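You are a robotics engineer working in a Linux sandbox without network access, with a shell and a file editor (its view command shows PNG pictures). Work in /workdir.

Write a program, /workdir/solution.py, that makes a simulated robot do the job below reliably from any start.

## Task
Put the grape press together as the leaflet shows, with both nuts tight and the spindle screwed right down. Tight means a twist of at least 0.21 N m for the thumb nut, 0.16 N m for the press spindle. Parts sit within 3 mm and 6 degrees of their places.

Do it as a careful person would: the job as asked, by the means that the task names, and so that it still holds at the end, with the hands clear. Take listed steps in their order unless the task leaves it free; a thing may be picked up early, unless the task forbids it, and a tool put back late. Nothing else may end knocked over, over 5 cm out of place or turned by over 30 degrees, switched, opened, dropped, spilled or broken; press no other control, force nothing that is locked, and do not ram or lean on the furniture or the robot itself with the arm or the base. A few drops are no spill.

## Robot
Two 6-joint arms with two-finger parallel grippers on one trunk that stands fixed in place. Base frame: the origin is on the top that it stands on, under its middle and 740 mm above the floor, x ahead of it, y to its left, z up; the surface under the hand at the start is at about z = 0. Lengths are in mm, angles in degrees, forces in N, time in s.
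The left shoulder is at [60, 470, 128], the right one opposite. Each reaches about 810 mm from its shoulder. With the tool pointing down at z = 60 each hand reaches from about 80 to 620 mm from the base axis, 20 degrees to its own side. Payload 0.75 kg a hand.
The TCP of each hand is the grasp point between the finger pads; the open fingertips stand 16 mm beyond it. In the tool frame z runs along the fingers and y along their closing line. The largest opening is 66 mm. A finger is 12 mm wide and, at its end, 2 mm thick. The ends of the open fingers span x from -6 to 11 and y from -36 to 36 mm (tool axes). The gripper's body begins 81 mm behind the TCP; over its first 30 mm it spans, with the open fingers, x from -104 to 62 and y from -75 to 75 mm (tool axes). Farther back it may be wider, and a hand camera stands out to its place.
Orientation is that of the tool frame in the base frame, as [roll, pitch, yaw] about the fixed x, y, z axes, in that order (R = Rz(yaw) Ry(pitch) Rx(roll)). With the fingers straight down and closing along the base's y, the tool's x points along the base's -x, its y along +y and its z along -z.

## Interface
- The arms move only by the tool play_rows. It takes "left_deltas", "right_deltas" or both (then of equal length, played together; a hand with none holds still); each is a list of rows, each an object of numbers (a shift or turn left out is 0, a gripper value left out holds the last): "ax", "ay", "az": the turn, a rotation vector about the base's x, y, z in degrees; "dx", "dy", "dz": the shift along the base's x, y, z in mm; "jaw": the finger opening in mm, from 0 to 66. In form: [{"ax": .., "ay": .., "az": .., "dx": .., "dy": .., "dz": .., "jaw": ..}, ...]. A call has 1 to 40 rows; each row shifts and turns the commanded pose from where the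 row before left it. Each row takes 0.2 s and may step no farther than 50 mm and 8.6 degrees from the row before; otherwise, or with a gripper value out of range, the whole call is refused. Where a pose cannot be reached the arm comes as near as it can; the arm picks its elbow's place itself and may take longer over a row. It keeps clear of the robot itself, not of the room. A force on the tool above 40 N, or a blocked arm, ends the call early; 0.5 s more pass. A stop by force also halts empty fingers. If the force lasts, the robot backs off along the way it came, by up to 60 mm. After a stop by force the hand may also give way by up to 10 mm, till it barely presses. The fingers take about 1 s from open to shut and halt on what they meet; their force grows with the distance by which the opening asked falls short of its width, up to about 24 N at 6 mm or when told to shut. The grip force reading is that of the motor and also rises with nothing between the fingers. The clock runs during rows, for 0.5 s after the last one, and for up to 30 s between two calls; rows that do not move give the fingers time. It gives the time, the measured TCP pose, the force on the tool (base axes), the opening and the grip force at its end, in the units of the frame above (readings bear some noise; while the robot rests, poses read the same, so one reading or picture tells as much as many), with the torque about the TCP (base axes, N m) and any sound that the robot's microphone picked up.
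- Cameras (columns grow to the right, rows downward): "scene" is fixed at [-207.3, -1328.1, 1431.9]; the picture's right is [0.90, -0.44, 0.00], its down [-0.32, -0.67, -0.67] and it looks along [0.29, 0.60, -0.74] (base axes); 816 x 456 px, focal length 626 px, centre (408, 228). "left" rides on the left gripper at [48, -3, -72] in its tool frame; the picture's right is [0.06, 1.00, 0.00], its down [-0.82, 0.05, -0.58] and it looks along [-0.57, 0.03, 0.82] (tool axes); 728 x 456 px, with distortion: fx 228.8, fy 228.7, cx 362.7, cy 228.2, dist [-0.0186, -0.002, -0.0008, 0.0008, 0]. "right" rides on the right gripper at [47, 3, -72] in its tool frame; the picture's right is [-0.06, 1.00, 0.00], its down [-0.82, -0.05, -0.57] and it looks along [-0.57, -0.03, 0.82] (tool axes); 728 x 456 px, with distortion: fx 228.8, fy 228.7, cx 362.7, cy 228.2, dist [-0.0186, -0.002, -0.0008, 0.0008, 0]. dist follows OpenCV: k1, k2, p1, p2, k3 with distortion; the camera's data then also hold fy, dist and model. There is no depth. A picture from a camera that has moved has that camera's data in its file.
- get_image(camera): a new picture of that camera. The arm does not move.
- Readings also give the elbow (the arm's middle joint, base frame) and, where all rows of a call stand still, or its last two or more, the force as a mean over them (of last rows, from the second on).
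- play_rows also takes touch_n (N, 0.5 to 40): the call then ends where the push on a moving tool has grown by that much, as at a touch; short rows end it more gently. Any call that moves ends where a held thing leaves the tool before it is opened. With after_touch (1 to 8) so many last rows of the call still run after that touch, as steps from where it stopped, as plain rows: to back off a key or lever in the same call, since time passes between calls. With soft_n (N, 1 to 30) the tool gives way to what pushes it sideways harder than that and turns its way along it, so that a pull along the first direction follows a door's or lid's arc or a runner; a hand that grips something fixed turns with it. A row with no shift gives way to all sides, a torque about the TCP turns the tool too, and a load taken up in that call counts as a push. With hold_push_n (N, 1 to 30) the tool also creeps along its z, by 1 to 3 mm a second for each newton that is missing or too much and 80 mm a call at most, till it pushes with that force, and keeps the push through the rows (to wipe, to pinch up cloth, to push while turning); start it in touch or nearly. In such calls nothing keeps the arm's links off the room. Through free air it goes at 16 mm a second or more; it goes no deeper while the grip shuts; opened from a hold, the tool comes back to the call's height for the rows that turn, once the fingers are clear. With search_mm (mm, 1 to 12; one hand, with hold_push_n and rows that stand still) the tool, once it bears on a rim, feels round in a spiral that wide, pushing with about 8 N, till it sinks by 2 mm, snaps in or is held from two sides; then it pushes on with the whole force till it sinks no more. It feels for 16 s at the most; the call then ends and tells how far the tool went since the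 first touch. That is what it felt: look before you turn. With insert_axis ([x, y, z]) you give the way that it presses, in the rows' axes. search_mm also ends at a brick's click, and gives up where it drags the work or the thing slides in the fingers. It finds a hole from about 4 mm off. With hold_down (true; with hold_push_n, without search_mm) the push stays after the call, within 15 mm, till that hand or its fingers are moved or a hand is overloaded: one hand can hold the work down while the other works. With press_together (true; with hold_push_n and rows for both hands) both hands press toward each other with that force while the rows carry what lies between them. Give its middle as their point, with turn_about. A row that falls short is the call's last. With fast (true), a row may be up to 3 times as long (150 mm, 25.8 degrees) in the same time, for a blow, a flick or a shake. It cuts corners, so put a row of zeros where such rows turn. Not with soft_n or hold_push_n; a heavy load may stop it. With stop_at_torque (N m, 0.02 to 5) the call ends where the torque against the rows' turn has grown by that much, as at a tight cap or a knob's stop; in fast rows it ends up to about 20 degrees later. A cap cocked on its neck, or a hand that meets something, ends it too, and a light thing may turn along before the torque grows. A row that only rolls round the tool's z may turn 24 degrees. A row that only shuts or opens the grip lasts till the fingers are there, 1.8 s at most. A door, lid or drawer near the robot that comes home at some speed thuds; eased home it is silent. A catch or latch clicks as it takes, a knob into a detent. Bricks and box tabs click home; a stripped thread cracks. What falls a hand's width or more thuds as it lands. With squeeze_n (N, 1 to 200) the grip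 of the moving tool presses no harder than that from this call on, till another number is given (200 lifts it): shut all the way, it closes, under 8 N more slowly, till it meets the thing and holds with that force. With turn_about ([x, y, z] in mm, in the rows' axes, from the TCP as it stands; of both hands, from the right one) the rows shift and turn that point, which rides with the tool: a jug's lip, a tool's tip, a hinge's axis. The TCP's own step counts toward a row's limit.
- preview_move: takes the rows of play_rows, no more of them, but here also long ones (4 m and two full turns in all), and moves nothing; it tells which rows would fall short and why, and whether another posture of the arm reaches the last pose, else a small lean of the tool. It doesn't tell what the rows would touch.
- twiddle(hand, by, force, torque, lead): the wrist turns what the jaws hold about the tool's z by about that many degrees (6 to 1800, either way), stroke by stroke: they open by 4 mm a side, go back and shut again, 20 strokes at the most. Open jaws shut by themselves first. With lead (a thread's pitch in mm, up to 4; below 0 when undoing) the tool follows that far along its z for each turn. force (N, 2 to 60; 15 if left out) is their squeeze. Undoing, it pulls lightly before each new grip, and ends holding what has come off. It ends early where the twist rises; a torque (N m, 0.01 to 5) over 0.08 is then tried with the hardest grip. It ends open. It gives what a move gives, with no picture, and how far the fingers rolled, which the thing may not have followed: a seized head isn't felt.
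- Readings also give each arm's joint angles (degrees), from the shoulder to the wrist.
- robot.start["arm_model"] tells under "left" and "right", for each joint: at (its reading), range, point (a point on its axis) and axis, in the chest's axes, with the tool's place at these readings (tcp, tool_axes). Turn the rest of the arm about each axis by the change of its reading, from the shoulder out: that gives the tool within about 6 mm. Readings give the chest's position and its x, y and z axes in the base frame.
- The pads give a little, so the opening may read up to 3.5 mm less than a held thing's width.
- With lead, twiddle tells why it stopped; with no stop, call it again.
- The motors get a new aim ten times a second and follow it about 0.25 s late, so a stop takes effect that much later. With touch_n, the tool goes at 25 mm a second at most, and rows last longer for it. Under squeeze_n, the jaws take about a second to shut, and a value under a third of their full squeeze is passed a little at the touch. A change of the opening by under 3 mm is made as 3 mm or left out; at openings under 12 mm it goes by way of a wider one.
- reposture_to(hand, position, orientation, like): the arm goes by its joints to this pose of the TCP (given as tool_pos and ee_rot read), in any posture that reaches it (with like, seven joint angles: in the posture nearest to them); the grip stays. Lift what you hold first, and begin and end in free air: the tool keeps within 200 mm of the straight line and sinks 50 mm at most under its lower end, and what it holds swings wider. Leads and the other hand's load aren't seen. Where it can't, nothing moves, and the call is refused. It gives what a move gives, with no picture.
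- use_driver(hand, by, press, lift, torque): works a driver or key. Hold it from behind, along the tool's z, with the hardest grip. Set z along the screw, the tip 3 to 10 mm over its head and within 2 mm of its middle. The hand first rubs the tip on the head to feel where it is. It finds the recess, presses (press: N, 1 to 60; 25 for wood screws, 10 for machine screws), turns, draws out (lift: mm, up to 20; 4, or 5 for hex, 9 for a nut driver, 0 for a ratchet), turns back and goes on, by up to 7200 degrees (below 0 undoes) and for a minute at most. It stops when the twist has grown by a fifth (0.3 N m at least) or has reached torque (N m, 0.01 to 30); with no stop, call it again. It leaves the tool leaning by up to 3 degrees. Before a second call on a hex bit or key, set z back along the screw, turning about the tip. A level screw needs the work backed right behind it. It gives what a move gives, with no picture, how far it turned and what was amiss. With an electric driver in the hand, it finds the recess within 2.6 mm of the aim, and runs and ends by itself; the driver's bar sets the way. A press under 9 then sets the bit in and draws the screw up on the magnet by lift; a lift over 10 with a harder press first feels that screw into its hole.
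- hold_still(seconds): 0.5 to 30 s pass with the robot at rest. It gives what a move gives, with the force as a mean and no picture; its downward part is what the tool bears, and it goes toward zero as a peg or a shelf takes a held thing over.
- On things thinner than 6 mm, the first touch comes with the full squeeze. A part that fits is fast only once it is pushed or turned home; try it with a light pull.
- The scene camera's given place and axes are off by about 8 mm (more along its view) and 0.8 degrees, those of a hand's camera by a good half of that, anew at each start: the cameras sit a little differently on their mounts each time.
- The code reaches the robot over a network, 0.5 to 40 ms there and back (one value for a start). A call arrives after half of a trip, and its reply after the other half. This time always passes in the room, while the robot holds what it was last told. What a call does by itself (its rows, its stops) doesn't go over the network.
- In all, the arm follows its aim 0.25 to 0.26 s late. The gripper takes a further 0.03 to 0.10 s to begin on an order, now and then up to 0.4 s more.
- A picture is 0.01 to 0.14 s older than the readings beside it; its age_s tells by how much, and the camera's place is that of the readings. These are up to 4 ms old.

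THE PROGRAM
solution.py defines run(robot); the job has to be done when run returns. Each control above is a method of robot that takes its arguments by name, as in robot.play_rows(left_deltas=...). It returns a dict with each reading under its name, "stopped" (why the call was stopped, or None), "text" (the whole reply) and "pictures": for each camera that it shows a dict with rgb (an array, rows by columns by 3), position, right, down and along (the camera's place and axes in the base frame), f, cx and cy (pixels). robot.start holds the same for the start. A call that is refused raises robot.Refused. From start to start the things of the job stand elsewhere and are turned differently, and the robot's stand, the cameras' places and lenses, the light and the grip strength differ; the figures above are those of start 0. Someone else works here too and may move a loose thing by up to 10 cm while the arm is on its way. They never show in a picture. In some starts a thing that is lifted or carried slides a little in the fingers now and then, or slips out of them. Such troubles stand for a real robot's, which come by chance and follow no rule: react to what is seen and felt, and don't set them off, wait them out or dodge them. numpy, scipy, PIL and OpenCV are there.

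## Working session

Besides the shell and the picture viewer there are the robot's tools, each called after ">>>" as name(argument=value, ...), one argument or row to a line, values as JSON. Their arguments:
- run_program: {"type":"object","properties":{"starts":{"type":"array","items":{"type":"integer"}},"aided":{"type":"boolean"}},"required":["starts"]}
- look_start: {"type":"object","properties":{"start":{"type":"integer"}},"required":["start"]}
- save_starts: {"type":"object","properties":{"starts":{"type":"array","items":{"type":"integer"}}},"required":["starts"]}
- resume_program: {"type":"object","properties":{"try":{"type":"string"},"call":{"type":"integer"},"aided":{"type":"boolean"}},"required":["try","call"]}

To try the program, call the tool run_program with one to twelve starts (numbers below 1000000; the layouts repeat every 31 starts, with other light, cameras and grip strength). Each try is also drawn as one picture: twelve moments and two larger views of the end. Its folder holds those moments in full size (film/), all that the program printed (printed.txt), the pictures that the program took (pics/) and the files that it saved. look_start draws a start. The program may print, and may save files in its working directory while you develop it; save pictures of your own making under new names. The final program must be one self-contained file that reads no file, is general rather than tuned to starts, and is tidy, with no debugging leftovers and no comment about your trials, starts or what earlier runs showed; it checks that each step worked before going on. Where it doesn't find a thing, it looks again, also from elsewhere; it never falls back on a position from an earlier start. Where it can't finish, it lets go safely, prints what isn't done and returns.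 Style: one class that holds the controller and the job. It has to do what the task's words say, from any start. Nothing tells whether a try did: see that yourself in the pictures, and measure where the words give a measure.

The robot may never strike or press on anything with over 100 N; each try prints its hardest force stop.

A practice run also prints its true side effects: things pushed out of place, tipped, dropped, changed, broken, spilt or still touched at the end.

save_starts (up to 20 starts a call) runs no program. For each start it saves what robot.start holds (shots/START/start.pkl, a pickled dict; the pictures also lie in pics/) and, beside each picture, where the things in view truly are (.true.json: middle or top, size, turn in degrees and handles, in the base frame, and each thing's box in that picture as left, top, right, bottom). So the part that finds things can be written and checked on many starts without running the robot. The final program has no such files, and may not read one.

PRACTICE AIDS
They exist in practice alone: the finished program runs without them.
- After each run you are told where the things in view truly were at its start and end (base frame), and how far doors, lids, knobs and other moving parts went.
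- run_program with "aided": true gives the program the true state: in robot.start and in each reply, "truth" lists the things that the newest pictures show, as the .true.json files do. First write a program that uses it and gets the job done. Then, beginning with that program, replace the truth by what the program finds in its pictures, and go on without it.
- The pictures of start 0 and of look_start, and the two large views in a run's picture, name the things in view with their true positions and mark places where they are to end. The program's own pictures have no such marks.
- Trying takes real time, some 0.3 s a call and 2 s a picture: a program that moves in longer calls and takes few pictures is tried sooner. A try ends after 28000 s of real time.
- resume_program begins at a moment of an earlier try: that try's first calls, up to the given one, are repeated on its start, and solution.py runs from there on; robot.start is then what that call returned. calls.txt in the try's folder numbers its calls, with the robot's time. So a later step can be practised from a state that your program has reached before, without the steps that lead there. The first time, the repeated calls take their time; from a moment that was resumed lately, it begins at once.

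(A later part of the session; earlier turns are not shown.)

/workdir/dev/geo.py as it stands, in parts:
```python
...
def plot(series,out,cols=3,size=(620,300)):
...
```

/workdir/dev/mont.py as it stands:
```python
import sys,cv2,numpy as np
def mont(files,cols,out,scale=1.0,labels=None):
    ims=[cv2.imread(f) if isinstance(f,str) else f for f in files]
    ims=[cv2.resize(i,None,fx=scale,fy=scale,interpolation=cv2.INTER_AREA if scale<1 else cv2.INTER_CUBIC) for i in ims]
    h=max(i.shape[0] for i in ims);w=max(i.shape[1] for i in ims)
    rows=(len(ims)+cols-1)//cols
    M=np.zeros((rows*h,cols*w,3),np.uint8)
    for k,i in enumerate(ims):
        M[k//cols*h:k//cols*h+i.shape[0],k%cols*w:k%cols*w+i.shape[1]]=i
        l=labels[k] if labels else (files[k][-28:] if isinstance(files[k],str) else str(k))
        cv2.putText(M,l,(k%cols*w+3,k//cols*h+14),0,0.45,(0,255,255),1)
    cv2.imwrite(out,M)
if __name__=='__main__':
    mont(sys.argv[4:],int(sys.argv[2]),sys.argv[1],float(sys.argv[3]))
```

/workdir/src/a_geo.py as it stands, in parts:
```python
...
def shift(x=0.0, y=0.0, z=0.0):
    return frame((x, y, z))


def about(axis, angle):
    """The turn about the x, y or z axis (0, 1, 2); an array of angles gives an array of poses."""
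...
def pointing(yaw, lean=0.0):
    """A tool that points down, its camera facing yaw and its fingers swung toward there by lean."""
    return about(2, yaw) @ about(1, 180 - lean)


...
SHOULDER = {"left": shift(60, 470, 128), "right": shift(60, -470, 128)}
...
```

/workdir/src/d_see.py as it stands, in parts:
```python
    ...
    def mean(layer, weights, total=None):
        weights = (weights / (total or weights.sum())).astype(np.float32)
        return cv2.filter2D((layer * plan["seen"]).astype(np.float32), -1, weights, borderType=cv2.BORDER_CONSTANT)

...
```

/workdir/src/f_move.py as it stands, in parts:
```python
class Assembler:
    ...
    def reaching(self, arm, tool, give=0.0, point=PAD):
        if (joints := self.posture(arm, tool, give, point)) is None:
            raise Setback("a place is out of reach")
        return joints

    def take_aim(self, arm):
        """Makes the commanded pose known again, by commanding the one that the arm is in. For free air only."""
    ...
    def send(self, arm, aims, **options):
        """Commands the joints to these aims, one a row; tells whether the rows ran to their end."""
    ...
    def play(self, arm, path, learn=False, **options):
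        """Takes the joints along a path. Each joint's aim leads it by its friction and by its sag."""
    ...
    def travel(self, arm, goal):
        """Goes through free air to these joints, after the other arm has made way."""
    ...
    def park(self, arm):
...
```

```bash
cd /workdir/src; cat x_dev.py s1.py build.sh ../dev/lib.py ../dev/full.py ../dev/lay.py; ls ../runs; ls ../runs/018_start0
```

```text
# ======== development harness
import pickle, time, traceback, sys, base64, zlib, io, os
np.set_printoptions(linewidth=200, suppress=True, precision=1)
LOG = open('log.txt', 'w')
def say(*a): print(*a, file=LOG, flush=True)
TRACE = open('trace.txt', 'w')
class Rec:
    def __init__(s, r, n=0): s.r = r; s.start = r.start; s.Refused = r.Refused; s.n = n; s.last = r.start; s.truth = {}
    def __getattr__(s, n):
        def f(**k):
            s.n += 1
            try: o = getattr(s.r, n)(**k)
            except s.r.Refused as e: say(s.n, n, 'REFUSED', e); raise
            if n != 'get_image':
                s.last = o; h = k.get('hand') or ('left' if 'left_deltas' in k else 'right'); rows = k.get(h + '_deltas', [])
                print(s.n, n[:5], h[0], len(rows), 'd', np.array([sum(r.get(a, 0) for r in rows) for a in ('dx', 'dy', 'dz', 'ax', 'ay', 'az')]), 'p', np.array(o[h + '_tool_pos']), 'q', np.delete(o[h + '_joint angles'], 2), 'F', o[h + '_force'], 'T', o[h + '_ft_torque'], 'g', o[h + '_finger_gap'], o[h + '_finger_force'], 'STOP' * bool(o.get('stopped')), file=TRACE, flush=True)
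                notes = [l for l in o['text'].split('\n') if not l.startswith(('left_', 'right_', 'time', 'chest', 'truth'))]
                if o.get('stopped') or n != 'play_rows' or any(w in o['text'] for w in ('reach', 'sound', 'hear')): say(s.n, n, (o.get('stopped') or '')[:90], '|', ' '.join(x for x in notes if 'joints allow' not in x)[:300])
            else: s.truth = o.get('truth')
            return o
        return f
SHAPES = {k: v for k, v in globals().items() if isinstance(v, Record) and hasattr(v, 'solids')}
class Pk(pickle.Pickler):
    def persistent_id(s, o): return next((k for k, v in SHAPES.items() if v is o), None)
class Up(pickle.Unpickler):
    def persistent_load(s, k): return SHAPES[k]
_best_fit = best_fit; FITS = []; CUR = Record(n=0)
def best_fit(view, own, guess, spread, tries, others=(), **k):
    r = _best_fit(view, own, guess, spread, tries, others, **k)
    name = next((k for k, v in SHAPES.items() if v is own), 'group')
    if r.pose is not None:
        FITS.append((view.n, own.edges[::1] if name == 'group' else None, name, view.pose, r.pose, r.match, guess))
        if CUR.n: say('    fit', view.n, name, f'{r.match:.2f}/{r.share:.2f}', 'd', twist(inverse(guess) @ r.pose), 'at', r.pose[:3, 3])
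    elif CUR.n: say('    fit', view.n, name, 'none')
    return r
class Dev(Assembler):
    def snap(s, arm):
        shot = super().snap(arm); shot.n = s.robot.n; p = shot.picture
        cv2.imwrite(f'v{shot.n}.png', p['rgb'][..., ::-1]); META[shot.n] = dict(pic={k: v for k, v in p.items() if k != 'rgb'}, side=arm.side, joints=shot.joints, gap=shot.gap, truth=s.robot.truth, grip=arm.grip if arm.held else None)
        return shot
    def view(s, shot):
        v = super().view(shot); v.n = shot.n
        if shot.n in META: META[shot.n].update(camera=v.pose, tool=s.tool(shot.arm, shot.joints))
        return v
    def mark(s, tag):
        for a in s.arms.values(): a.shots = []
        b = io.BytesIO(); Pk(b).dump({k: v for k, v in vars(s).items() if k != 'robot'}); open(f'state{s.robot.n}.pkl', 'wb').write(b.getvalue())
        say(f'== {tag} call {s.robot.n} t={s.robot.last.get("time", 0):.0f} cpu={time.process_time():.0f}')
    def pick(s, p):
        say(s.robot.n, 'pick', p.thing.name, p.arm.side, 'at', p.thing.pose[:3, 3], 'w', p.width, 'tilt', round(180 - tilt(p.thing.pose @ p.hold)), 'cost', round(p.cost, 1), 'to', seat_of(p.place)[:3, 3])
        super().pick(p); say(s.robot.n, '  gap', p.arm.gap)
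    def line_up(s, arm, j):
        n = s.robot.n; g = super().line_up(arm, j); d = arm.joints.copy(); d[1] = g[1]
        say(s.robot.n, '  line_up', s.robot.n - n, 'calls; miss', (s.tool(arm, d) @ arm.grip - s.tool(arm, g) @ arm.grip)[:3, 3], 'ang', twist(s.tool(arm) @ inverse(s.tool(arm, j)))[3:], 'bias', arm.bias); return g
    def height_over(s, arm, p):
        h = super().height_over(arm, p); say(s.robot.n, f'  height {h:.1f} of {p.depth} off', (s.tool(arm) @ arm.grip - seat_of(p))[:2, 3], 'F', s.robot.last[arm.side + '_force'], 'gap', arm.gap); return h
META = {}
def run(robot):
    d = Dev.__new__(Dev) if STATE else Dev(Rec(robot, RESUME))
    try:
        if STATE:
            vars(d).update(Up(io.BytesIO(zlib.decompress(base64.b64decode(STATE)))).load()); d.robot = Rec(robot, RESUME); CUR.n = 1
            if 'left_tool_pos' in robot.start: d.sense(robot.start)
        script(d)
    except Exception as e:
        say(traceback.format_exc()); print('FAILED', d.robot.n, repr(e))
    finally:
        pickle.dump((META, FITS), open('meta.pkl', 'wb')); d.mark('end')
def script(d):
    for t in d.things:
        if t.base is d.pan:
            t.firm = True
            if t.name == 'stave': k = round(heading((inverse(d.pan.pose) @ t.pose)[:, 3]) / 30); t.pose = d.pan.pose @ about(2, 30 * k) @ shift(POCKET_RADIUS, 0, FLOOR) @ about(2, 90)
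            else: t.pose = d.pan.pose @ shift(z=FLOOR)
    for a in d.arms.values(): a.sure = False
    d.fit_part('hoop', shift(z=100) @ about(2, 15), 14); d.mark('hoop')
    d.fit_part('pressing plate', shift(z=57.3), 61); d.mark('plate')
#!/bin/bash
# build.sh script.py [run_dir call]  -> development solution.py
cd /workdir/src
cat [a-i]_*.py x_dev.py > ../solution.py
if [ -n "$2" ]; then python -c "
import zlib,base64;print('RESUME=$3;STATE=',repr(base64.b64encode(zlib.compress(open('/workdir/runs/$2/state$3.pkl','rb').read())).decode()))" >> ../solution.py; else echo "RESUME=0;STATE=None" >> ../solution.py; fi
cat $1 >> ../solution.py; python -m py_compile ../solution.py
import sys,pickle,glob,time
src=''.join(open(f).read() for f in sorted(glob.glob('/workdir/src/[a-d]_*.py')))
exec(compile(src,'src','exec'))
from mont import mont
np.set_printoptions(linewidth=200,suppress=True,precision=2)
def reading(r,h):
    T=frame(r[h+'_tool_pos']);T[:3,:3]=Rotation.from_euler('xyz',r[h+'_ee_rot'],degrees=True).as_matrix();return T
def campose(p):
    T=frame(p['position']);T[:3,:3]=Rotation.from_matrix(np.c_[p['right'],p['down'],p['along']]).as_matrix();return T
def shots(f):
    L=pickle.load(open(f,'rb'));S=[];last=None
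    for e in L:
        n,k,r=e[:3]
        if n=='get_image':
            h=k['camera']
            if h=='scene' or last is None: S.append(None);continue
            p=r['pictures'][h];T=reading(last,h)
            S.append(Record(side=h,pic=p,q=solve(h,T),gap=last[h+'_finger_gap'],mount=inverse(T)@campose(p),truth=r.get('truth',[])))
        elif 'left_tool_pos' in r: last=r
    return S
def view(s,cal,mount=None):
    T=true_links(s.side,s.q,cal)[2]
    return make_view(s.pic,T@(s.mount if mount is None else mount)@frame(cal[15:18],cal[18:]),T,s.gap)
def draw(v,items,sc=1,col=(0,255,0)):
    im=cv2.resize(np.clip(v.image[...,::-1],0,255).astype(np.uint8),None,fx=sc,fy=sc,interpolation=cv2.INTER_CUBIC)
    c,_=cv2.findContours(v.free.astype(np.uint8),cv2.RETR_LIST,cv2.CHAIN_APPROX_SIMPLE);cv2.drawContours(im,[(x*sc).astype(int) for x in c],-1,(255,128,0))
    for sh,T in items:
        E=visible_edges(sh,carry(inverse(T),v.eye))
        for u in project(v,carry(T,E[:,:3])): cv2.circle(im,tuple(int(x) for x in (u*sc+(sc-1)/2)*16),10,col,-1,cv2.LINE_AA,4)
    return im
def ground(v,u,z):
    p=cv2.undistortPoints(np.array([[u]],float),np.array([[v.focal[0],0,v.centre[0]],[0,v.focal[1],v.centre[1]],[0,0,1]]),np.array(v.lens,float))[0,0]
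    d=v.pose[:3,:3]@[*p,1];return v.eye+d*(z-v.eye[2])/d[2]
class Run:
    def __init__(s,name):
        s.dir=glob.glob(f'/workdir/runs/{name}*')[0]; s.meta,s.fits=pickle.load(open(s.dir+'/meta.pkl','rb'))
    def view(s,n):
        m=s.meta[n]; p=dict(m['pic'],rgb=cv2.imread(f'{s.dir}/v{n}.png')[...,::-1]); v=make_view(p,m['camera'],m['tool'],m['gap']); v.tool=m['tool']; v.grip=m['grip']; v.n=n; return v
    def show(s,n,sc=1,only=None):
        v=s.view(n); items=[(globals()[f[2]] if f[1] is None else shape([],[f[1]]),f[4]) for f in s.fits if f[0]==n and (only is None or f[2]==only)]
        return draw(v,items,sc)
import sys,pickle,glob,time,io,os
os.chdir('/workdir/tmp')
src=''.join(open(f).read() for f in sorted(glob.glob('/workdir/src/[a-i]_*.py')))
exec(compile(src,'src','exec'))
_lib=open('/workdir/dev/lib.py').read(); sys.path.insert(0,'/workdir/dev'); exec(_lib[_lib.index('from mont'):])
SHAPES={k:v for k,v in globals().items() if isinstance(v,Record) and hasattr(v,'solids')}
class Up(pickle.Unpickler):
    def persistent_load(s,k): return SHAPES[k]
def state(run,n):
    d=Assembler.__new__(Assembler); vars(d).update(Up(open(glob.glob(f'/workdir/runs/{run}*/state{n}.pkl')[0],'rb')).load()); return d
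from lib import *
import json
P={}
for k in range(16):
    for f in glob.glob(f'/workdir/shots/{k}/**/*.true.json',recursive=True):
        t=json.load(open(f)); t=t if isinstance(t,list) else t.get('things',t)
        for o in t:
            if 'pan' in o['name']: P[k]=o
if __name__=='__main__':
  print(P[0])
  for k,o in sorted(P.items()):
    T=shift(*o['centre'][:2])@about(2,o['yaw'])@shift(0,10)
    c=T[:2,3]; ps=[carry(T,(s*115,0,0))[:2] for s in (-1,1)]
    D=lambda p:[round(length(p-S[:2,3])) for S in SHOULDER.values()]
    print(k,c.round(),round(o['yaw']),'centre',D(c),'posts',[(p.round().tolist(),D(p)) for p in ps])
002_start1
003_start0
004_start0
005_start0
006_start31
007_start0
008_start13
009_start1
009_start11
009_start12
009_start4
009_start7
009_start9
010_start12
011_start12
012_start0
013_start0
014_start0
015_start0
016_start0
017_start0
018_start0
calls.txt
film
film.png
log.txt
meta.pkl
pics
printed.txt
solution.py
state1170.pkl
trace.txt
v1027.png
v1040.png
v1042.png
v1050.png
v1057.png
v1064.png
v1071.png
v1073.png
v1077.png
v1084.png
v1090.png
v1099.png
v1106.png
v1115.png
v1125.png
v1136.png
v1150.png
v1161.png
```

```bash
cd /workdir/runs/018_start0; head -60 log.txt; sed -n 1,24p trace.txt | cut -c1-260
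```

```text
1024 pick hoop left at [466.3 127.5  -2. ] w 19 tilt 30 cost 5.4 to [ 382.9 -111.3   99.4]
1025 reposture_to  | stops so far: 1, the hardest at 40 N
    fit 1027 group 0.85/0.76 d [-0.6  1.6 -0.1  0.4  0.1 -0. ] at [465.6 129.   -0.1]
1038   gap 16.9
    fit 1040 HOOP 0.38/0.23 d [-0.6  0.3 -1.5 -0.9  0.1  0.3] at [ 382.4 -108.5  124.5]
    fit 1040 HOOP 0.74/0.20 d [-5.1  2.1  1.3  0.2 -0.3  0.6] at [ 381.1 -104.   127.4]
    fit 1040 group 0.53/0.38 d [ 0.2  0.5 -1.2  0.6  0.1 -0. ] at [ 383.9 -111.2   -1.2]
    fit 1042 HOOP 0.77/0.21 d [-0.1 -0.   0.1 -0.  -0.   0. ] at [ 381.1 -111.6  120.4]
    fit 1042 group 0.54/0.33 d [ 0.9  0.3 -0.8  0.8 -0.1 -0.1] at [ 384.1 -112.1   -0.8]
1046   line_up 4 calls; miss [ 0.1  0.5 -0.8] ang [-0.5 -0.2  0.2] bias [-0.1 -2.4 -0.8  0.1  0.1  0.4]
1047   height 21.3 of 14 off [ 1.1 -1.6] F [2.3, -3.3, 1.5] gap 16.9
1048   height 19.5 of 14 off [ 1.2 -1.3] F [-0.1, -1.8, 2.6] gap 16.9
    fit 1050 HOOP 0.75/0.21 d [-0.1 -0.   0.1 -0.1 -0.   0.1] at [ 383.3 -112.3  122. ]
    fit 1050 group 0.52/0.34 d [-0.7 -0.5 -1.1  0.6 -0.1  0. ] at [ 383.8 -111.3   -1.1]
1053   line_up 3 calls; miss [ 0.1 -0.4  0.8] ang [-0.6 -0.5  0.1] bias [-0.1 -2.4 -0.3  0.1  0.1  0.4]
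1054   height 16.0 of 14 off [-0.3  0.9] F [-5.4, 10.2, -3.1] gap 16.9
1055   height 14.8 of 14 off [-0.4  0.5] F [-5.0, 11.1, -0.8] gap 16.9
    fit 1057 HOOP 0.82/0.21 d [-0.1 -0.   0.  -0.1 -0.1  0. ] at [ 382.6 -110.2  117.3]
    fit 1057 group 0.53/0.33 d [-0.5  0.  -1.4  0.7  0.   0.1] at [ 383.9 -110.9   -1.4]
1060   line_up 3 calls; miss [ 0.1  0.3 -0.4] ang [-0.5 -0.4  0. ] bias [-0.1 -2.4 -0.5  0.1  0.1  0.4]
1061   height 18.8 of 14 off [0.  0.3] F [-2.7, 4.9, -0.3] gap 16.9
1062   height 16.5 of 14 off [0.7 0. ] F [2.0, -3.4, 2.3] gap 16.9
    fit 1064 HOOP 0.79/0.21 d [-0.1  0.  -0.  -0.  -0.   0.1] at [ 383.  -110.9  118.9]
    fit 1064 group 0.54/0.34 d [ 0.6  0.3 -1.2  0.7 -0.1  0. ] at [ 384.1 -111.6   -1.2]
1067   line_up 3 calls; miss [-0.1  0.1 -0.2] ang [-0.5 -0.3  0.1] bias [-0.1 -2.4 -0.3  0.1  0.1  0.4]
1068   height 15.0 of 14 off [-1.1  2.7] F [-6.6, 13.8, -3.8] gap 16.9
1069   height 14.6 of 14 off [-0.6  1.4] F [-3.3, 6.3, 1.5] gap 16.9
    fit 1071 HOOP 0.85/0.21 d [-0.2  0.  -0.  -0.   0.   0.1] at [ 381.9 -108.   115.8]
    fit 1071 group 0.54/0.32 d [-0.1  0.  -1.1  0.7 -0.  -0.1] at [ 384.1 -111.4   -1.1]
1072   line_up 1 calls; miss [ 0.4 -0.2  0.7] ang [-1.  -0.5  0.4] bias [-0.1 -2.2 -0.4  0.1  0.1  0.4]
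    fit 1073 HOOP 0.78/0.21 d [-0.2  0.   0.  -0.1  0.1  0.1] at [ 383.8 -112.2  123.7]
    fit 1073 group 0.52/0.35 d [ 0.9  0.4  0.5  0.6 -0.2 -0. ] at [ 384.4 -112.3    0.5]
    fit 1073 group 0.51/0.35 d [ 0.9  0.4  0.5  0.6 -0.2 -0. ] at [ 384.4 -112.4    0.5]
1073   line_up 0 calls; miss [ 0.3 -0.2  0.6] ang [-1.  -0.5  0.4] bias [-0.1 -2.2 -0.4  0.1  0.1  0.4]
1074   height 17.1 of 14 off [ 1.5 -1.8] F [-6.5, 11.7, -2.3] gap 16.9
1075   height 15.0 of 14 off [ 1.4 -2.6] F [1.9, -3.7, 2.8] gap 16.9
    fit 1077 HOOP 0.81/0.21 d [-0.2  0.  -0.1 -0.1 -0.   0.1] at [ 383.4 -114.1  117.5]
    fit 1077 group 0.51/0.33 d [ 0.1 -0.5 -1.5  0.6 -0.1 -0. ] at [ 383.6 -111.5   -1.5]
    fit 1077 group 0.51/0.33 d [ 0.2 -0.5 -1.5  0.6 -0.1 -0.1] at [ 383.6 -111.5   -1.5]
1080   line_up 3 calls; miss [-0.   0.4 -0.7] ang [-0.4 -0.2  0.2] bias [ 0.  -2.6 -0.4  0.1  0.1  0.4]
1081   height 15.0 of 14 off [1.  1.1] F [3.2, -4.1, 1.3] gap 16.9
1082   height 15.0 of 14 off [0.8 0.8] F [0.7, -1.7, 1.3] gap 16.9
    fit 1084 HOOP 0.82/0.21 d [-0.2  0.1 -0.1 -0.1  0.1  0.1] at [ 383.7 -109.6  117.6]
    fit 1084 group 0.54/0.33 d [ 0.3 -0.4 -0.9  0.7 -0.1  0. ] at [ 383.7 -111.6   -0.9]
1086   line_up 2 calls; miss [-0.2  0.4 -1. ] ang [-0.6 -0.5  0.2] bias [ 0.  -2.6 -0.7  0.1  0.1  0.4]
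1087   height 22.0 of 14 off [2.8 0. ] F [-6.3, 13.6, -3.2] gap 16.9
1088   height 19.4 of 14 off [ 2.3 -0.3] F [-3.4, 5.3, -0.8] gap 16.9
    fit 1090 HOOP 0.82/0.21 d [-0.3  0.  -0.1 -0.1  0.   0.1] at [ 385.2 -111.8  123.6]
    fit 1090 group 0.52/0.35 d [ 0.2 -0.5 -1.2  0.4 -0.   0.3] at [ 383.2 -111.7   -1.2]
    fit 1090 group 0.52/0.35 d [ 0.2 -0.5 -1.2  0.4  0.   0.3] at [ 383.2 -111.7   -1.2]
1095   line_up 5 calls; miss [ 0.  -0.6  1.2] ang [-0.5 -0.1 -0. ] bias [-0.1 -1.3 -0.6  0.1  0.4  0.4]
1096   height 14.2 of 14 off [ 1.9 -3.1] F [2.4, -6.6, 7.5] gap 16.9
1097   height 14.0 of 14 off [ 2.3 -3.4] F [-6.5, 11.0, 3.9] gap 16.9
    fit 1099 HOOP 0.85/0.21 d [-0.2  0.  -0.2 -0.1  0.   0.1] at [ 383.4 -113.6  113.4]
    fit 1099 group 0.51/0.32 d [-0.2 -0.1 -1.3  0.7 -0.  -0.1] at [ 383.6 -111.4   -1.3]
    fit 1099 group 0.52/0.32 d [-0.2 -0.1 -1.3  0.7 -0.  -0.1] at [ 383.6 -111.4   -1.3]
1105   line_up 6 calls; miss [-0.3 -0.3  0.2] ang [-0.3 -0.2  0.2] bias [ 0.  -2.4 -0.6  0.1  0.2  0.4]
    fit 1106 HOOP 0.82/0.21 d [-0.3  0.1 -0.2 -0.1  0.   0.1] at [ 383.6 -108.5  118.4]
    fit 1106 group 0.55/0.33 d [-0.8 -0.5 -2.1  0.6  0.1  0.1] at [ 383.2 -110.8   -2.1]
1111   line_up 5 calls; miss [-0.4  0.1 -0.5] ang [-0.5 -0.1  0.1] bias [-0.  -2.4 -0.8  0.1  0.2  0.4]
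1025 repos l 0 d [0 0 0 0 0 0] p [ 308.2 -108.   179.5] q [66.2 48.7 25.2  1.9 83.7  4.3] F [3.6, -11.9, 3.7] T [0.22, 0.05, 0.03] g 20.0 0.0 
1026 play_ l 18 d [ 90.  201.1 -86.9  -3.5  -0.4  39.2] p [396.7  95.5 110. ] q [ 52.3  16.2  95.7 -15.6  44.1  38.1] F [-2.2, 2.7, 2.2] T [0.21, 0.02, 0.08] g 20.0 0.1 
1028 play_ l 1 d [0 0 0 0 0 0] p [396.7  95.7 109.5] q [ 52.2  16.2  95.7 -15.3  44.1  37.9] F [-1.7, -0.6, 1.4] T [0.2, 0.06, 0.05] g 37.0 0.0 
1029 play_ l 5 d [ 16.7 -10.  -72.3   1.1   0.2   0.2] p [412.   88.1  33.5] q [ 51.5  25.9  96.1 -18.9  35.7  41.4] F [-5.7, 6.3, 2.1] T [0.06, 0.11, 0.09] g 37.0 0.0 
1030 play_ l 1 d [-0.7 -2.7  2.   0.2  0.  -0.1] p [412.   85.7  35.4] q [ 51.7  25.9  95.8 -19.   35.9  41.5] F [-4.8, 6.8, 0.0] T [-0.15, -0.04, -0.04] g 37.0 0.0 
1031 play_ l 1 d [ 3.4  1.7  1.1 -0.1 -0.1  0.4] p [414.6  85.4  36.7] q [ 51.5  26.   95.3 -18.9  36.1  41.4] F [-5.8, 8.0, 0.0] T [-0.1, -0.14, -0.09] g 37.0 0.0 
1032 play_ l 1 d [ 1.3 -6.2 18.6 -1.7 -1.4 -0.3] p [417.2  82.6  41.7] q [ 51.5  26.   94.3 -18.8  36.6  41.4] F [-1.3, 2.0, -2.7] T [-0.03, 0.0, 0.0] g 37.0 0.0 
1033 play_ l 6 d [ 11.7  -2.6 -37.    1.6   1.    0.3] p [427.3  77.8  19.5] q [ 51.   30.   92.3 -19.8  35.   41.9] F [-5.0, 6.3, 1.6] T [-0.06, 0.04, 0.0] g 37.0 0.1 
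1034 play_ l 1 d [ 0.6 -0.8  0.4 -0.1 -0.1  0. ] p [427.9  77.   19.2] q [ 51.   30.1  92.1 -19.7  35.   41.9] F [-6.2, 7.3, 1.4] T [0.01, -0.05, -0.01] g 37.0 0.0 
1035 play_ l 1 d [ 0.8 -0.9  1.2 -0.2 -0.1  0. ] p [428.9  75.6  20.5] q [ 51.   30.2  91.7 -19.6  35.1  41.8] F [-5.9, 7.6, 0.5] T [-0.07, -0.09, -0.04] g 37.0 0.1 
1036 play_ l 1 d [-2.   0.3  4.8 -0.   0.1 -0.1] p [428.3  76.4  19.9] q [ 51.   30.2  91.7 -19.5  35.3  41.8] F [-1.6, 1.7, -0.2] T [-0.14, -0.14, -0.01] g 37.0 0.0 
1037 play_ l 1 d [0 0 0 0 0 0] p [428.2  76.2  19.9] q [ 51.   30.2  91.7 -19.5  35.3  41.6] F [0.9, -0.9, -0.3] T [0.0, 0.06, 0.01] g 16.9 24.0 
1038 play_ l 2 d [-0.1 -0.6 26.  -0.5 -0.3 -0.1] p [424.9  78.6  27.3] q [ 51.   29.5  90.8 -17.5  38.5  39.9] F [-0.6, 0.1, -7.1] T [-0.2, -0.07, -0.03] g 16.9 23.8 
1039 play_ l 38 d [-123.8 -181.4   99.5   14.1  -22.2  -52.5] p [ 307.1 -108.3  149.9] q [ 63.1  41.9  45.3  12.9  68.2 -19.2] F [-0.6, 2.2, 0.6] T [-0.12, 0.12, 0.03] g 16.9 23.6 
1041 play_ l 1 d [ 0.1 -8.7 -3.5 -1.4 -1.  -1.2] p [ 306.7 -114.2  142.1] q [ 63.3  43.   44.9  13.2  66.9 -20.6] F [-3.7, 9.6, -2.6] T [0.18, 0.22, -0.02] g 16.9 23.9 
1043 play_ l 1 d [ 1.7  2.5 12.  -1.7 -0.8  0.7] p [ 308.2 -115.7  135.1] q [ 63.3  42.7  46.9  13.2  64.4 -20.7] F [8.0, -16.4, 3.1] T [0.04, 0.19, -0.06] g 16.9 23.9 
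1044 play_ l 1 d [-0.1  1.2  4.  -0.2 -0.1  0. ] p [ 308.3 -115.5  135.2] q [ 63.3  42.7  47.   13.1  64.3 -20.7] F [8.1, -16.4, 0.0] T [-0.16, -0.02, 0.08] g 16.9 23.8 
1045 play_ l 1 d [ 0.   0.9  4.1 -0.3 -0.1  0. ] p [ 307.8 -113.4  136.2] q [ 63.2  42.4  47.1  13.2  64.9 -20.7] F [5.6, -11.2, -1.7] T [0.09, 0.12, 0.0] g 16.9 24.1 
1046 play_ l 1 d [ 1.2 -2.3  7.  -0.9 -0.5  0. ] p [ 308.7 -114.2  138.9] q [ 63.2  42.2  47.1  13.3  64.5 -20.7] F [2.2, -4.5, -5.0] T [0.07, 0.15, -0.08] g 16.9 23.7 
1047 play_ l 4 d [  0.8  -1.6 -28.1   2.3   1.1   0. ] p [ 309.6 -116.1  141.3] q [ 63.2  42.2  46.9  13.2  64.1 -20.6] F [2.3, -3.3, 1.5] T [0.16, 0.2, -0.04] g 16.9 24.3 
1048 play_ l 4 d [ 0.1 -0.2 -4.6  0.4  0.2  0. ] p [ 309.7 -115.9  139.7] q [ 63.2  42.5  46.5  13.1  64.5 -20.5] F [-0.1, -1.8, 2.6] T [0.15, 0.24, -0.06] g 16.9 24.0 
1049 play_ l 4 d [-1.   2.  36.1 -2.9 -1.5  0. ] p [ 309.  -115.1  142.9] q [ 63.3  42.3  46.3  13.1  65.  -20.5] F [-0.3, -1.0, -6.8] T [-0.19, -0.01, 0.08] g 16.9 24.1 
1051 play_ l 1 d [-0.3  0.6 -1.8  0.2  0.1  0. ] p [ 309.1 -115.2  143.9] q [ 63.3  42.2  46.3  13.1  65.  -20.7] F [8.5, -16.7, -0.2] T [0.23, 0.19, 0.01] g 16.9 24.0 
1052 play_ l 1 d [-0.3  0.6 -2.   0.2  0.1  0. ] p [ 308.9 -115.2  142.7] q [ 63.3  42.1  46.8  13.2  64.5 -20.7] F [10.1, -18.7, 0.3] T [0.19, 0.15, -0.06] g 16.9 24.2 
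```

View /workdir/runs/018_start0/film.png

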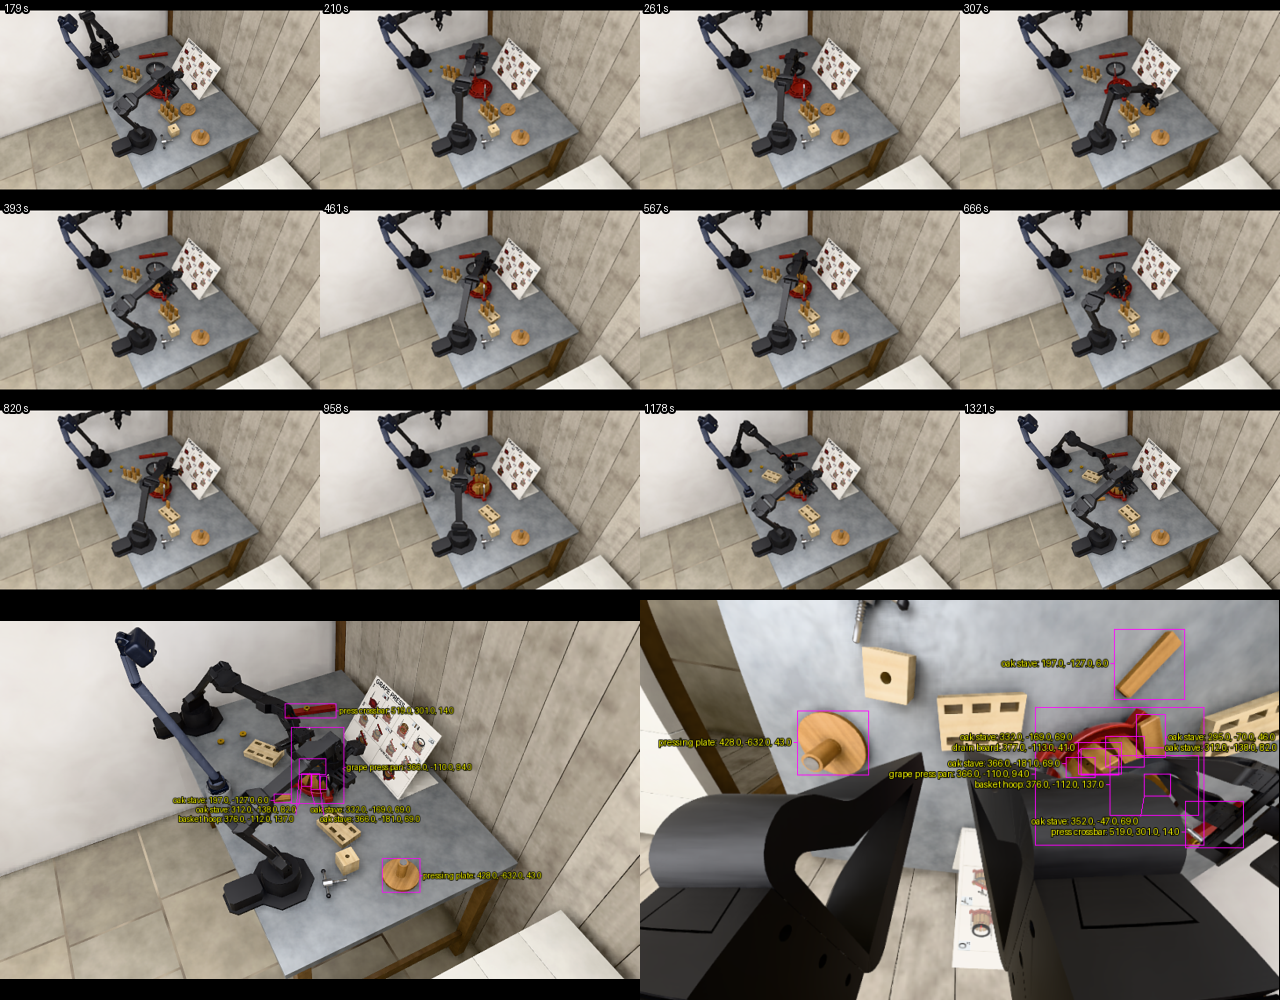

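View /workdir/start0/pics/000_right.png

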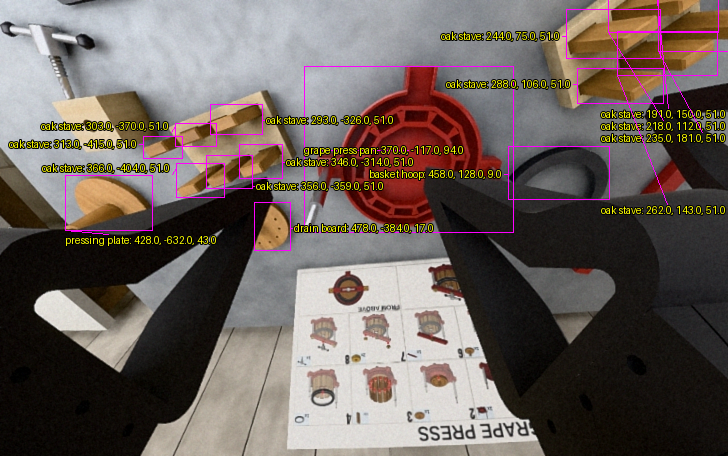

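```bash
cd /workdir/runs/018_start0; sed -n '100,103p;1038,1040p' calls.txt | cut -c1-400; wc calls.txt; ls pics | head; ls film
```

```text
100 209.7 s play_rows
101 209.7 s get_image
102 216.4 s play_rows
103 218.7 s play_rows
1038 1184.0 s play_rows
1039 1192.7 s play_rows
1040 1192.7 s get_image
 1170  4680 26074 calls.txt
1082_left.json
1082_left.png
1085_left.json
1085_left.png
1099_left.json
1099_left.png
1101_left.json
1101_left.png
1109_left.json
1109_left.png
00_179s.png
01_210s.png
02_261s.png
03_307s.png
04_393s.png
05_461s.png
06_567s.png
07_666s.png
08_820s.png
09_958s.png
10_1178s.png
11_1321s.png
```

```bash
cd /workdir/runs/018_start0; python ../../dev/mont.py /workdir/tmp/a.png 2 1 v1027.png v1040.png v1042.png v1099.png
```

```text
(no output)
```

View /workdir/tmp/a.png

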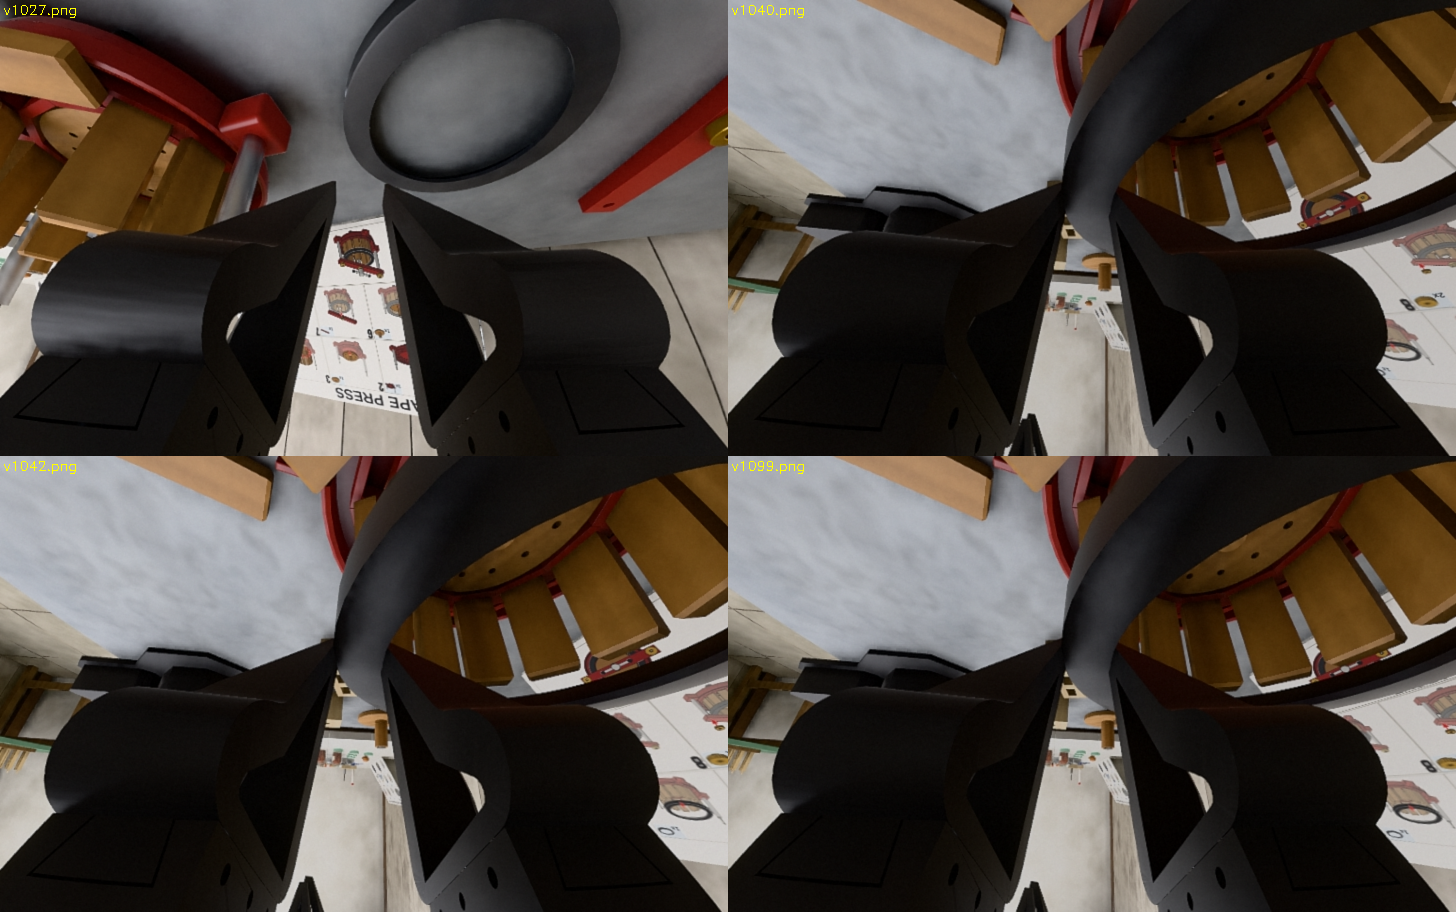

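```bash
cd /workdir/dev; cat k3.py k4.py k5.py | head -120; cat ../runs/005_start0/solution.py | tail -40
```

```text
from k2 import *
V=views('../runs/008_start13/log.pkl')
P=T_(Rz(np.radians(-91)),[347,-37,0])@T_(p=[0,10,0])
model=lambda D,eye:mv(P,pan(D,ap(inv(P),eye)))
out=[]
for v in V:
    M=inv(v.tool)@v.T0;e={'left':[4.9,-4.7,.8],'right':[1,.9,4.2]}[v.cam]
    v.T=T_(rv(e)@v.tool[:3,:3],v.tool[:3,3]+[0,2,4])@M
    with contextlib.redirect_stdout(io.StringIO()): fitpan(v,P)
    E=model(D,v.T[:3,3]);q,n,ok=search(v,E,2,mask=v.mask);r=((v.proj(E[:,:3])-q)*n).sum(1);v.g=(abs(r[ok])<.4).mean()
    out.append((v.cam,v.T0,v.T,v.tool,v.q,v.g))
print([round(o[-1],2) for o in out])
pickle.dump(out,open('k3.pkl','wb'))
good=[v for v in V if v.g>.6]
bundle(good,model,D,[k for k in D if k not in('px','sy')],[2,2,1.5])
from geo import *
np.set_printoptions(linewidth=220,suppress=True)
O=pickle.load(open('k5.pkl','rb'));I=[0,1,3,4,5,6]
for h in('left','right'):
    S=[o for o in O if o[0]==h and o[5]>.6]
    Ms=[inv(o[3])@o[1] for o in S];M=T_(Rot.from_matrix([m[:3,:3] for m in Ms]).mean().as_matrix(),np.mean([m[:3,3] for m in Ms],0))
    def pred(x,o):
        t=o[1]@inv(M);q=ik(h,t[:3,3],t[:3,:3]);g=-jac(h,q)[2]
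        q[I]+=x[6:12]+np.r_[0,x[12]*g[1],x[13]*g[2],x[14]*g[3],x[14]*g[4],0]+x[21:27]*np.radians(q[I]-[50,20,60,0,90,0])
        p,R=fk(h,q);B=T_(p=[60,-470*SG[h],0]);return B@tw(x[15:21])@inv(B)@T_(R,p)@M@tw(x[:6])
    for name,sig in(('off',np.r_[[5]*3,[.6]*3,[3]*6,[1e-3]*3,.5,.5,.5,1e-3,1e-3,.1,[1e-3]*6]),('off+grav',np.r_[[5]*3,[.6]*3,[3]*6,[3]*3,.5,.5,.5,1e-3,1e-3,.1,[1e-3]*6]),('+base',np.r_[[5]*3,[.6]*3,[3]*6,[3]*3,[20]*3,[3]*3,[1e-3]*6]),('+gain',np.r_[[5]*3,[.6]*3,[3]*6,[3]*3,[20]*3,[3]*3,[2]*6])):
        rr=lambda x:np.array([untw(inv(pred(x,o)@inv(M))@o[2]@inv(M)) for o in S])
        s=least_squares(lambda x:np.r_[(rr(x)/np.repeat([.7,.15],3)).ravel(),x/sig],np.zeros(27),x_scale=sig,loss='soft_l1')
        print(h,len(S),name,rr(s.x).std(0).round(2));print('   ',s.x.round(1))
from k2 import *
V=views('../runs/008_start13/log.pkl');O=pickle.load(open('k3.pkl','rb'))
P=T_(Rz(np.radians(-91)),[347,-37,0])@T_(p=[0,10,0])
for v,o in zip(V,O): v.T=o[2];v.g=o[5]
import geo
K=dict(df=0,dcx=0,dcy=0,dk=0)
old=View.pc
cur={}
def pc(s,X):
    u=old(s,X)-s.c;r2=((u/s.f)**2).sum(-1)[...,None]
    return u*(1+cur['df']/100+cur['dk']/100*r2)+s.c+[cur['dcx'],cur['dcy']]
View.pc=pc
def model(D,eye): cur.update({k:D[k] for k in K});return mv(P,pan(D,ap(inv(P),eye)))
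for h in('left','right'):
    D2={**D,**K};good=[v for v in V if v.g>.6 and v.cam==h]
    # keep intrinsics current while differencing
    import numpy as np
    def bundle2(V,D,free,rads):
        for rad in rads:
            obs=[]
            for v in V:
                if not hasattr(v,'mask'): v.mask=fingers_mask(v)
                obs.append(search(v,model(D,v.T[:3,3]),rad,mask=v.mask))
            for it in range(2):
                nf=len(free);n=nf+6*len(V);H=np.eye(n)*1e-3;b=np.zeros(n);allr=[]
                for k,(v,(q,nn,ok)) in enumerate(zip(V,obs)):
                    f=lambda D_,T:((v.proj(model(D_,v.T[:3,3])[ok,:3],T)-q[ok])*nn[ok]).sum(1)
                    r=f(D,v.T);J=np.array([(f({**D,x:D[x]+.01},v.T)-r)/.01 for x in free]+[(f(D,v.T@tw(np.eye(6)[j]*.01))-r)/.01 for j in range(6)]).T
                    w=1/(1+(r/.3)**2)/.09;ix=np.r_[:nf,nf+6*k:nf+6*k+6];H[np.ix_(ix,ix)]+=J.T@(J*w[:,None]);b[ix]-=J.T@(w*r);allr.append(r)
                x=np.linalg.solve(H,b)
                for j,nm in enumerate(free): D[nm]+=x[j]
                for k,v in enumerate(V): v.T=v.T@tw(x[nf+6*k:nf+6*k+6])
        print(h,np.median(abs(np.concatenate(allr))).round(3),{k:round(float(D[k]),2) for k in D})
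    bundle2(good,D2,[k for k in D2 if k not in('r1','sy')],[2.5,2,2,2,1.5,1.5])
    if h=='left': mont([draw(v,model(D2,v.T[:3,3]),2)[:600,300:1200] for v in good[:4]],2,'../tmp/a.png')
pickle.dump([(v.cam,v.T0,v.T,v.tool,v.q,v.g) for v in V],open('k5.pkl','wb'))
SG={'left':-1,'right':1}
def fk(h,q):
    q=np.radians(q); sg=SG[h]
    A=Rz(sg*q[0]); p=np.array([60,-470*sg,128.])
    p=p+A@Ry(q[1])@[60,0,300]
    B=A@Ry(q[1]+q[3]-np.pi/2); p=p+B@[300,0,0]
    C=B@Rx(sg*q[4])@Ry(q[5])@Rx(sg*q[6])
    R=C@np.array([[0,0,1],[0,1,0],[-1,0,0.]])
    return p+200*R[:,2],R
def ik(h,p,R,q0=None):
    sg=SG[h];w=np.array(p,float)-200*R[:,2]-[60,-470*sg,128]
    az=np.arctan2(w[1],w[0]);r=np.hypot(w[0],w[1]);L=np.hypot(r,w[2]);A=np.hypot(60,300)
    if L>A+300 : return None
    up=np.arctan2(w[2],r)+np.arccos((A*A+L*L-300**2)/(2*A*L))
    q1=np.pi/2-up-np.arctan2(60,300)
    f=-np.arctan2(w[2]-A*np.sin(up),r-A*np.cos(up))
    M=(Rz(az)@Ry(f)).T@R@np.array([[0,0,1],[0,1,0],[-1,0,0.]]).T
    b=np.arccos(np.clip(M[0,0],-1,1));a=np.arctan2(M[1,0],-M[2,0]);c=np.arctan2(M[0,1],M[0,2])
    return np.degrees([sg*az,q1,0,f-q1+np.pi/2,sg*a,b,sg*c])
def jac(h,q):
    p,R=fk(h,q);J=[]
    for j in(0,1,3,4,5,6):
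        d=np.array(q,float);d[j]+=.01;p2,R2=fk(h,d);J.append(np.r_[(p2-p)/1000,np.radians(logv(R2@R.T))]/np.radians(.01))
    return np.array(J).T
def run(robot):
    d=Dev(robot);h='right'
    d.go('left',[250,330,260])
    d.go(h,[384,-137,130+100],down(0));d.go(h,[384,-137,130],down(0),hold=2)
    q=ik(h,*d.cmd[h])
    for j in (0,1,3,4,5,6):
        for s in [.3]*8+[-.3]*16+[.3]*8:
            q[j]+=s;d.go(h,*fk(h,q))
    d.pic(h)
    d.go(h,[384,-117,100],down(0),jaw=0,hold=5)
    d.go(h,[380,-117,38],down(0),hold=2);d.show(h);d.pic(h)
    for i in range(10):
        d.go(h,d.cmd[h][0]+[-18,0,0],step=6);d.show(h)
    d.pic(h);d.pic('scene')
    d.go(h,d.cmd[h][0]+[25,0,0],step=6);d.go(h,d.cmd[h][0]+[0,0,200]);d.pic(h)
    d.save()
```

```bash
cd /workdir/src; python - <<'E'
s=open('x_dev.py').read()
s=s.replace("""    def mark(s, tag):""","""    def send(s, arm, aims, **k):
        q0, a0 = arm.joints.copy(), arm.aim.copy(); ok = super().send(arm, aims, **k); r = s.robot.last
        JOINTS.append(dict(n=s.robot.n, side=arm.side, q0=q0, a0=a0, aims=np.array(aims), a=arm.aim.copy(), q=arm.joints.copy(), ok=ok, held=arm.held and arm.held.name, F=r[arm.side + '_force'], T=r[arm.side + '_ft_torque'], opt=k)); return ok
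    def mark(s, tag):""").replace("META = {}\n","META = {}; JOINTS = []\n").replace("d.mark('end')","pickle.dump(JOINTS, open('joints.pkl', 'wb')); d.mark('end')")
open('x_dev.py','w').write(s)
E
cat > s2.py <<'E'
def script(d):
    L, R = d.arms['left'], d.arms['right']
    for arm in d.arms.values():
        d.take_aim(arm); d.play(arm, np.linspace(arm.joints, arm.joints + (0, -7, 0, 0, 4, 0), 4)[1:])
    d.park(L)
    u = np.array([.08, .3, .15, .15, .15, .15]); rng = np.random.default_rng(0)
    for r, z, lean, yaw in ((300, 290, 0, 0), (450, 280, 5, 0), (560, 270, 30, 40), (660, 270, 50, 0)):
        T = SHOULDER['right'] @ about(2, 50) @ shift(r, 0, z - 128) @ pointing(yaw, lean)
        d.travel(R, d.reaching(R, T)); a = R.aim.copy()
        for s in [1] * 8 + [-1] * 16 + [1] * 16:
            a = a + s * u; d.send(R, [a])
        c = a - 8 * u
        for k in range(14):
            d.send(R, [c + rng.uniform(-12, 12, 6) * u])
E
./build.sh s2.py
```

```text
(no output)
```

>>> run_program(
  starts=[0,31],
)

```text
start 0: the program ran to its end; ended at 180 s after 226 calls; force stops 0; side effects: none; picture: runs/019_start0/film.png
truly, at the start (base frame, mm): grape press pan middle [370.0, -117.0, 94.0], turned -95.0 degrees; drain board middle [478.0, -384.0, 17.0], turned 18.0 degrees; oak stave middle [191.0, 150.0, 51.0], turned -55.0 degrees; oak stave middle [218.0, 112.0, 51.0], turned -55.0 degrees; oak stave middle [244.0, 75.0, 51.0], turned -55.0 degrees; oak stave middle [235.0, 181.0, 51.0], turned -55.0 degrees; oak stave middle [262.0, 143.0, 51.0], turned -55.0 degrees; oak stave middle [288.0, 106.0, 51.0], turned -55.0 degrees; oak stave middle [293.0, -326.0, 51.0], turned -78.0 degrees; oak stave middle [303.0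, -370.0, 51.0], turned -78.0 degrees; oak stave middle [313.0, -415.0, 51.0], turned -78.0 degrees; oak stave middle [346.0, -314.0, 51.0], turned -78.0 degrees; oak stave middle [356.0, -359.0, 51.0], turned -78.0 degrees; oak stave middle [366.0, -404.0, 51.0], turned -78.0 degrees; basket hoop middle [458.0, 128.0, 9.0], turned -90.0 degrees; pressing plate middle [428.0, -632.0, 43.0], turned 34.0 degrees
truly, at the end (base frame, mm): grape press pan middle [370.0, -117.0, 94.0], turned -95.0 degrees; drain board middle [478.0, -384.0, 17.0], turned 18.0 degrees; oak stave middle [191.0, 150.0, 51.0], turned -55.0 degrees; oak stave middle [218.0, 112.0, 51.0], turned -55.0 degrees; oak stave middle [244.0, 75.0, 51.0], turned -55.0 degrees; oak stave middle [235.0, 181.0, 51.0], turned -55.0 degrees; oak stave middle [262.0, 143.0, 51.0], turned -55.0 degrees; oak stave middle [288.0, 106.0, 51.0], turned -55.0 degrees; oak stave middle [293.0, -326.0, 51.0], turned -78.0 degrees; oak stave middle [303.0, -370.0, 51.0], turned -78.0 degrees; oak stave middle [313.0, -415.0, 51.0], turned -78.0 degrees; oak stave middle [346.0, -314.0, 51.0], turned -78.0 degrees; oak stave middle [356.0, -359.0, 51.0], turned -78.0 degrees; oak stave middle [366.0, -404.0, 51.0], turned -78.0 degrees; basket hoop middle [458.0, 128.0, 9.0], turned -90.0 degrees; pressing plate middle [428.0, -632.0, 43.0], turned 34.0 degrees

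start 31: the program ran to its end; ended at 179 s after 226 calls; force stops 0; side effects: none; picture: runs/019_start31/film.png
truly, at the start (base frame, mm): grape press pan middle [370.0, -117.0, 94.0], turned -95.0 degrees; drain board middle [478.0, -384.0, 17.0], turned 18.0 degrees; oak stave middle [191.0, 150.0, 51.0], turned -55.0 degrees; oak stave middle [218.0, 112.0, 51.0], turned -55.0 degrees; oak stave middle [244.0, 75.0, 51.0], turned -55.0 degrees; oak stave middle [235.0, 181.0, 51.0], turned -55.0 degrees; oak stave middle [262.0, 143.0, 51.0], turned -55.0 degrees; oak stave middle [288.0, 106.0, 51.0], turned -55.0 degrees; oak stave middle [293.0, -326.0, 51.0], turned -78.0 degrees; oak stave middle [303.0, -370.0, 51.0], turned -78.0 degrees; oak stave middle [313.0, -415.0, 51.0], turned -78.0 degrees; oak stave middle [346.0, -314.0, 51.0], turned -78.0 degrees; oak stave middle [356.0, -359.0, 51.0], turned -78.0 degrees; oak stave middle [366.0, -404.0, 51.0], turned -78.0 degrees; basket hoop middle [458.0, 128.0, 9.0], turned -90.0 degrees; pressing plate middle [428.0, -632.0, 43.0], turned 34.0 degrees
truly, at the end (base frame, mm): grape press pan middle [370.0, -117.0, 94.0], turned -95.0 degrees; drain board middle [478.0, -384.0, 17.0], turned 18.0 degrees; oak stave middle [191.0, 150.0, 51.0], turned -55.0 degrees; oak stave middle [218.0, 112.0, 51.0], turned -55.0 degrees; oak stave middle [244.0, 75.0, 51.0], turned -55.0 degrees; oak stave middle [235.0, 181.0, 51.0], turned -55.0 degrees; oak stave middle [262.0, 143.0, 51.0], turned -55.0 degrees; oak stave middle [288.0, 106.0, 51.0], turned -55.0 degrees; oak stave middle [293.0, -326.0, 51.0], turned -78.0 degrees; oak stave middle [303.0, -370.0, 51.0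], turned -78.0 degrees; oak stave middle [313.0, -415.0, 51.0], turned -78.0 degrees; oak stave middle [346.0, -314.0, 51.0], turned -78.0 degrees; oak stave middle [356.0, -359.0, 51.0], turned -78.0 degrees; oak stave middle [366.0, -404.0, 51.0], turned -78.0 degrees; basket hoop middle [458.0, 128.0, 9.0], turned -90.0 degrees; pressing plate middle [428.0, -632.0, 43.0], turned 34.0 degrees
```

```bash
cd /workdir/dev; cat > j1.py <<'E'
from lib import *
import matplotlib; matplotlib.use('Agg'); import matplotlib.pyplot as plt
fig,ax=plt.subplots(4,6,figsize=(20,12))
for run,col in(('019_start0','b'),('019_start31','r')):
    J=[j for j in pickle.load(open(f'../runs/{run}/joints.pkl','rb')) if j['side']=='right' and len(j['aims'])==1]
    for p in range(4):
        S=J[54*p:54*p+54];a=np.array([j['a'] for j in S]);q=np.array([j['q'] for j in S])
        print(run,q[0])
        for k in range(6):
            m=a[:40,k].mean();ax[p,k].plot(a[:40,k]-m,q[:40,k]-m,col+'.-');ax[p,k].plot(a[40:,k]-m,q[40:,k]-m,col+'x');ax[p,k].grid(True);ax[p,k].axline((0,0),slope=1,color='k',lw=.5)
plt.tight_layout();plt.savefig('../tmp/a.png',dpi=80)
E
python j1.py
```

```text
Traceback (most recent call last):
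  File "/workdir/dev/j1.py", line 2, in <module>
    import matplotlib; matplotlib.use('Agg'); import matplotlib.pyplot as plt
    ^^^^^^^^^^^^^^^^^
ModuleNotFoundError: No module named 'matplotlib'
```

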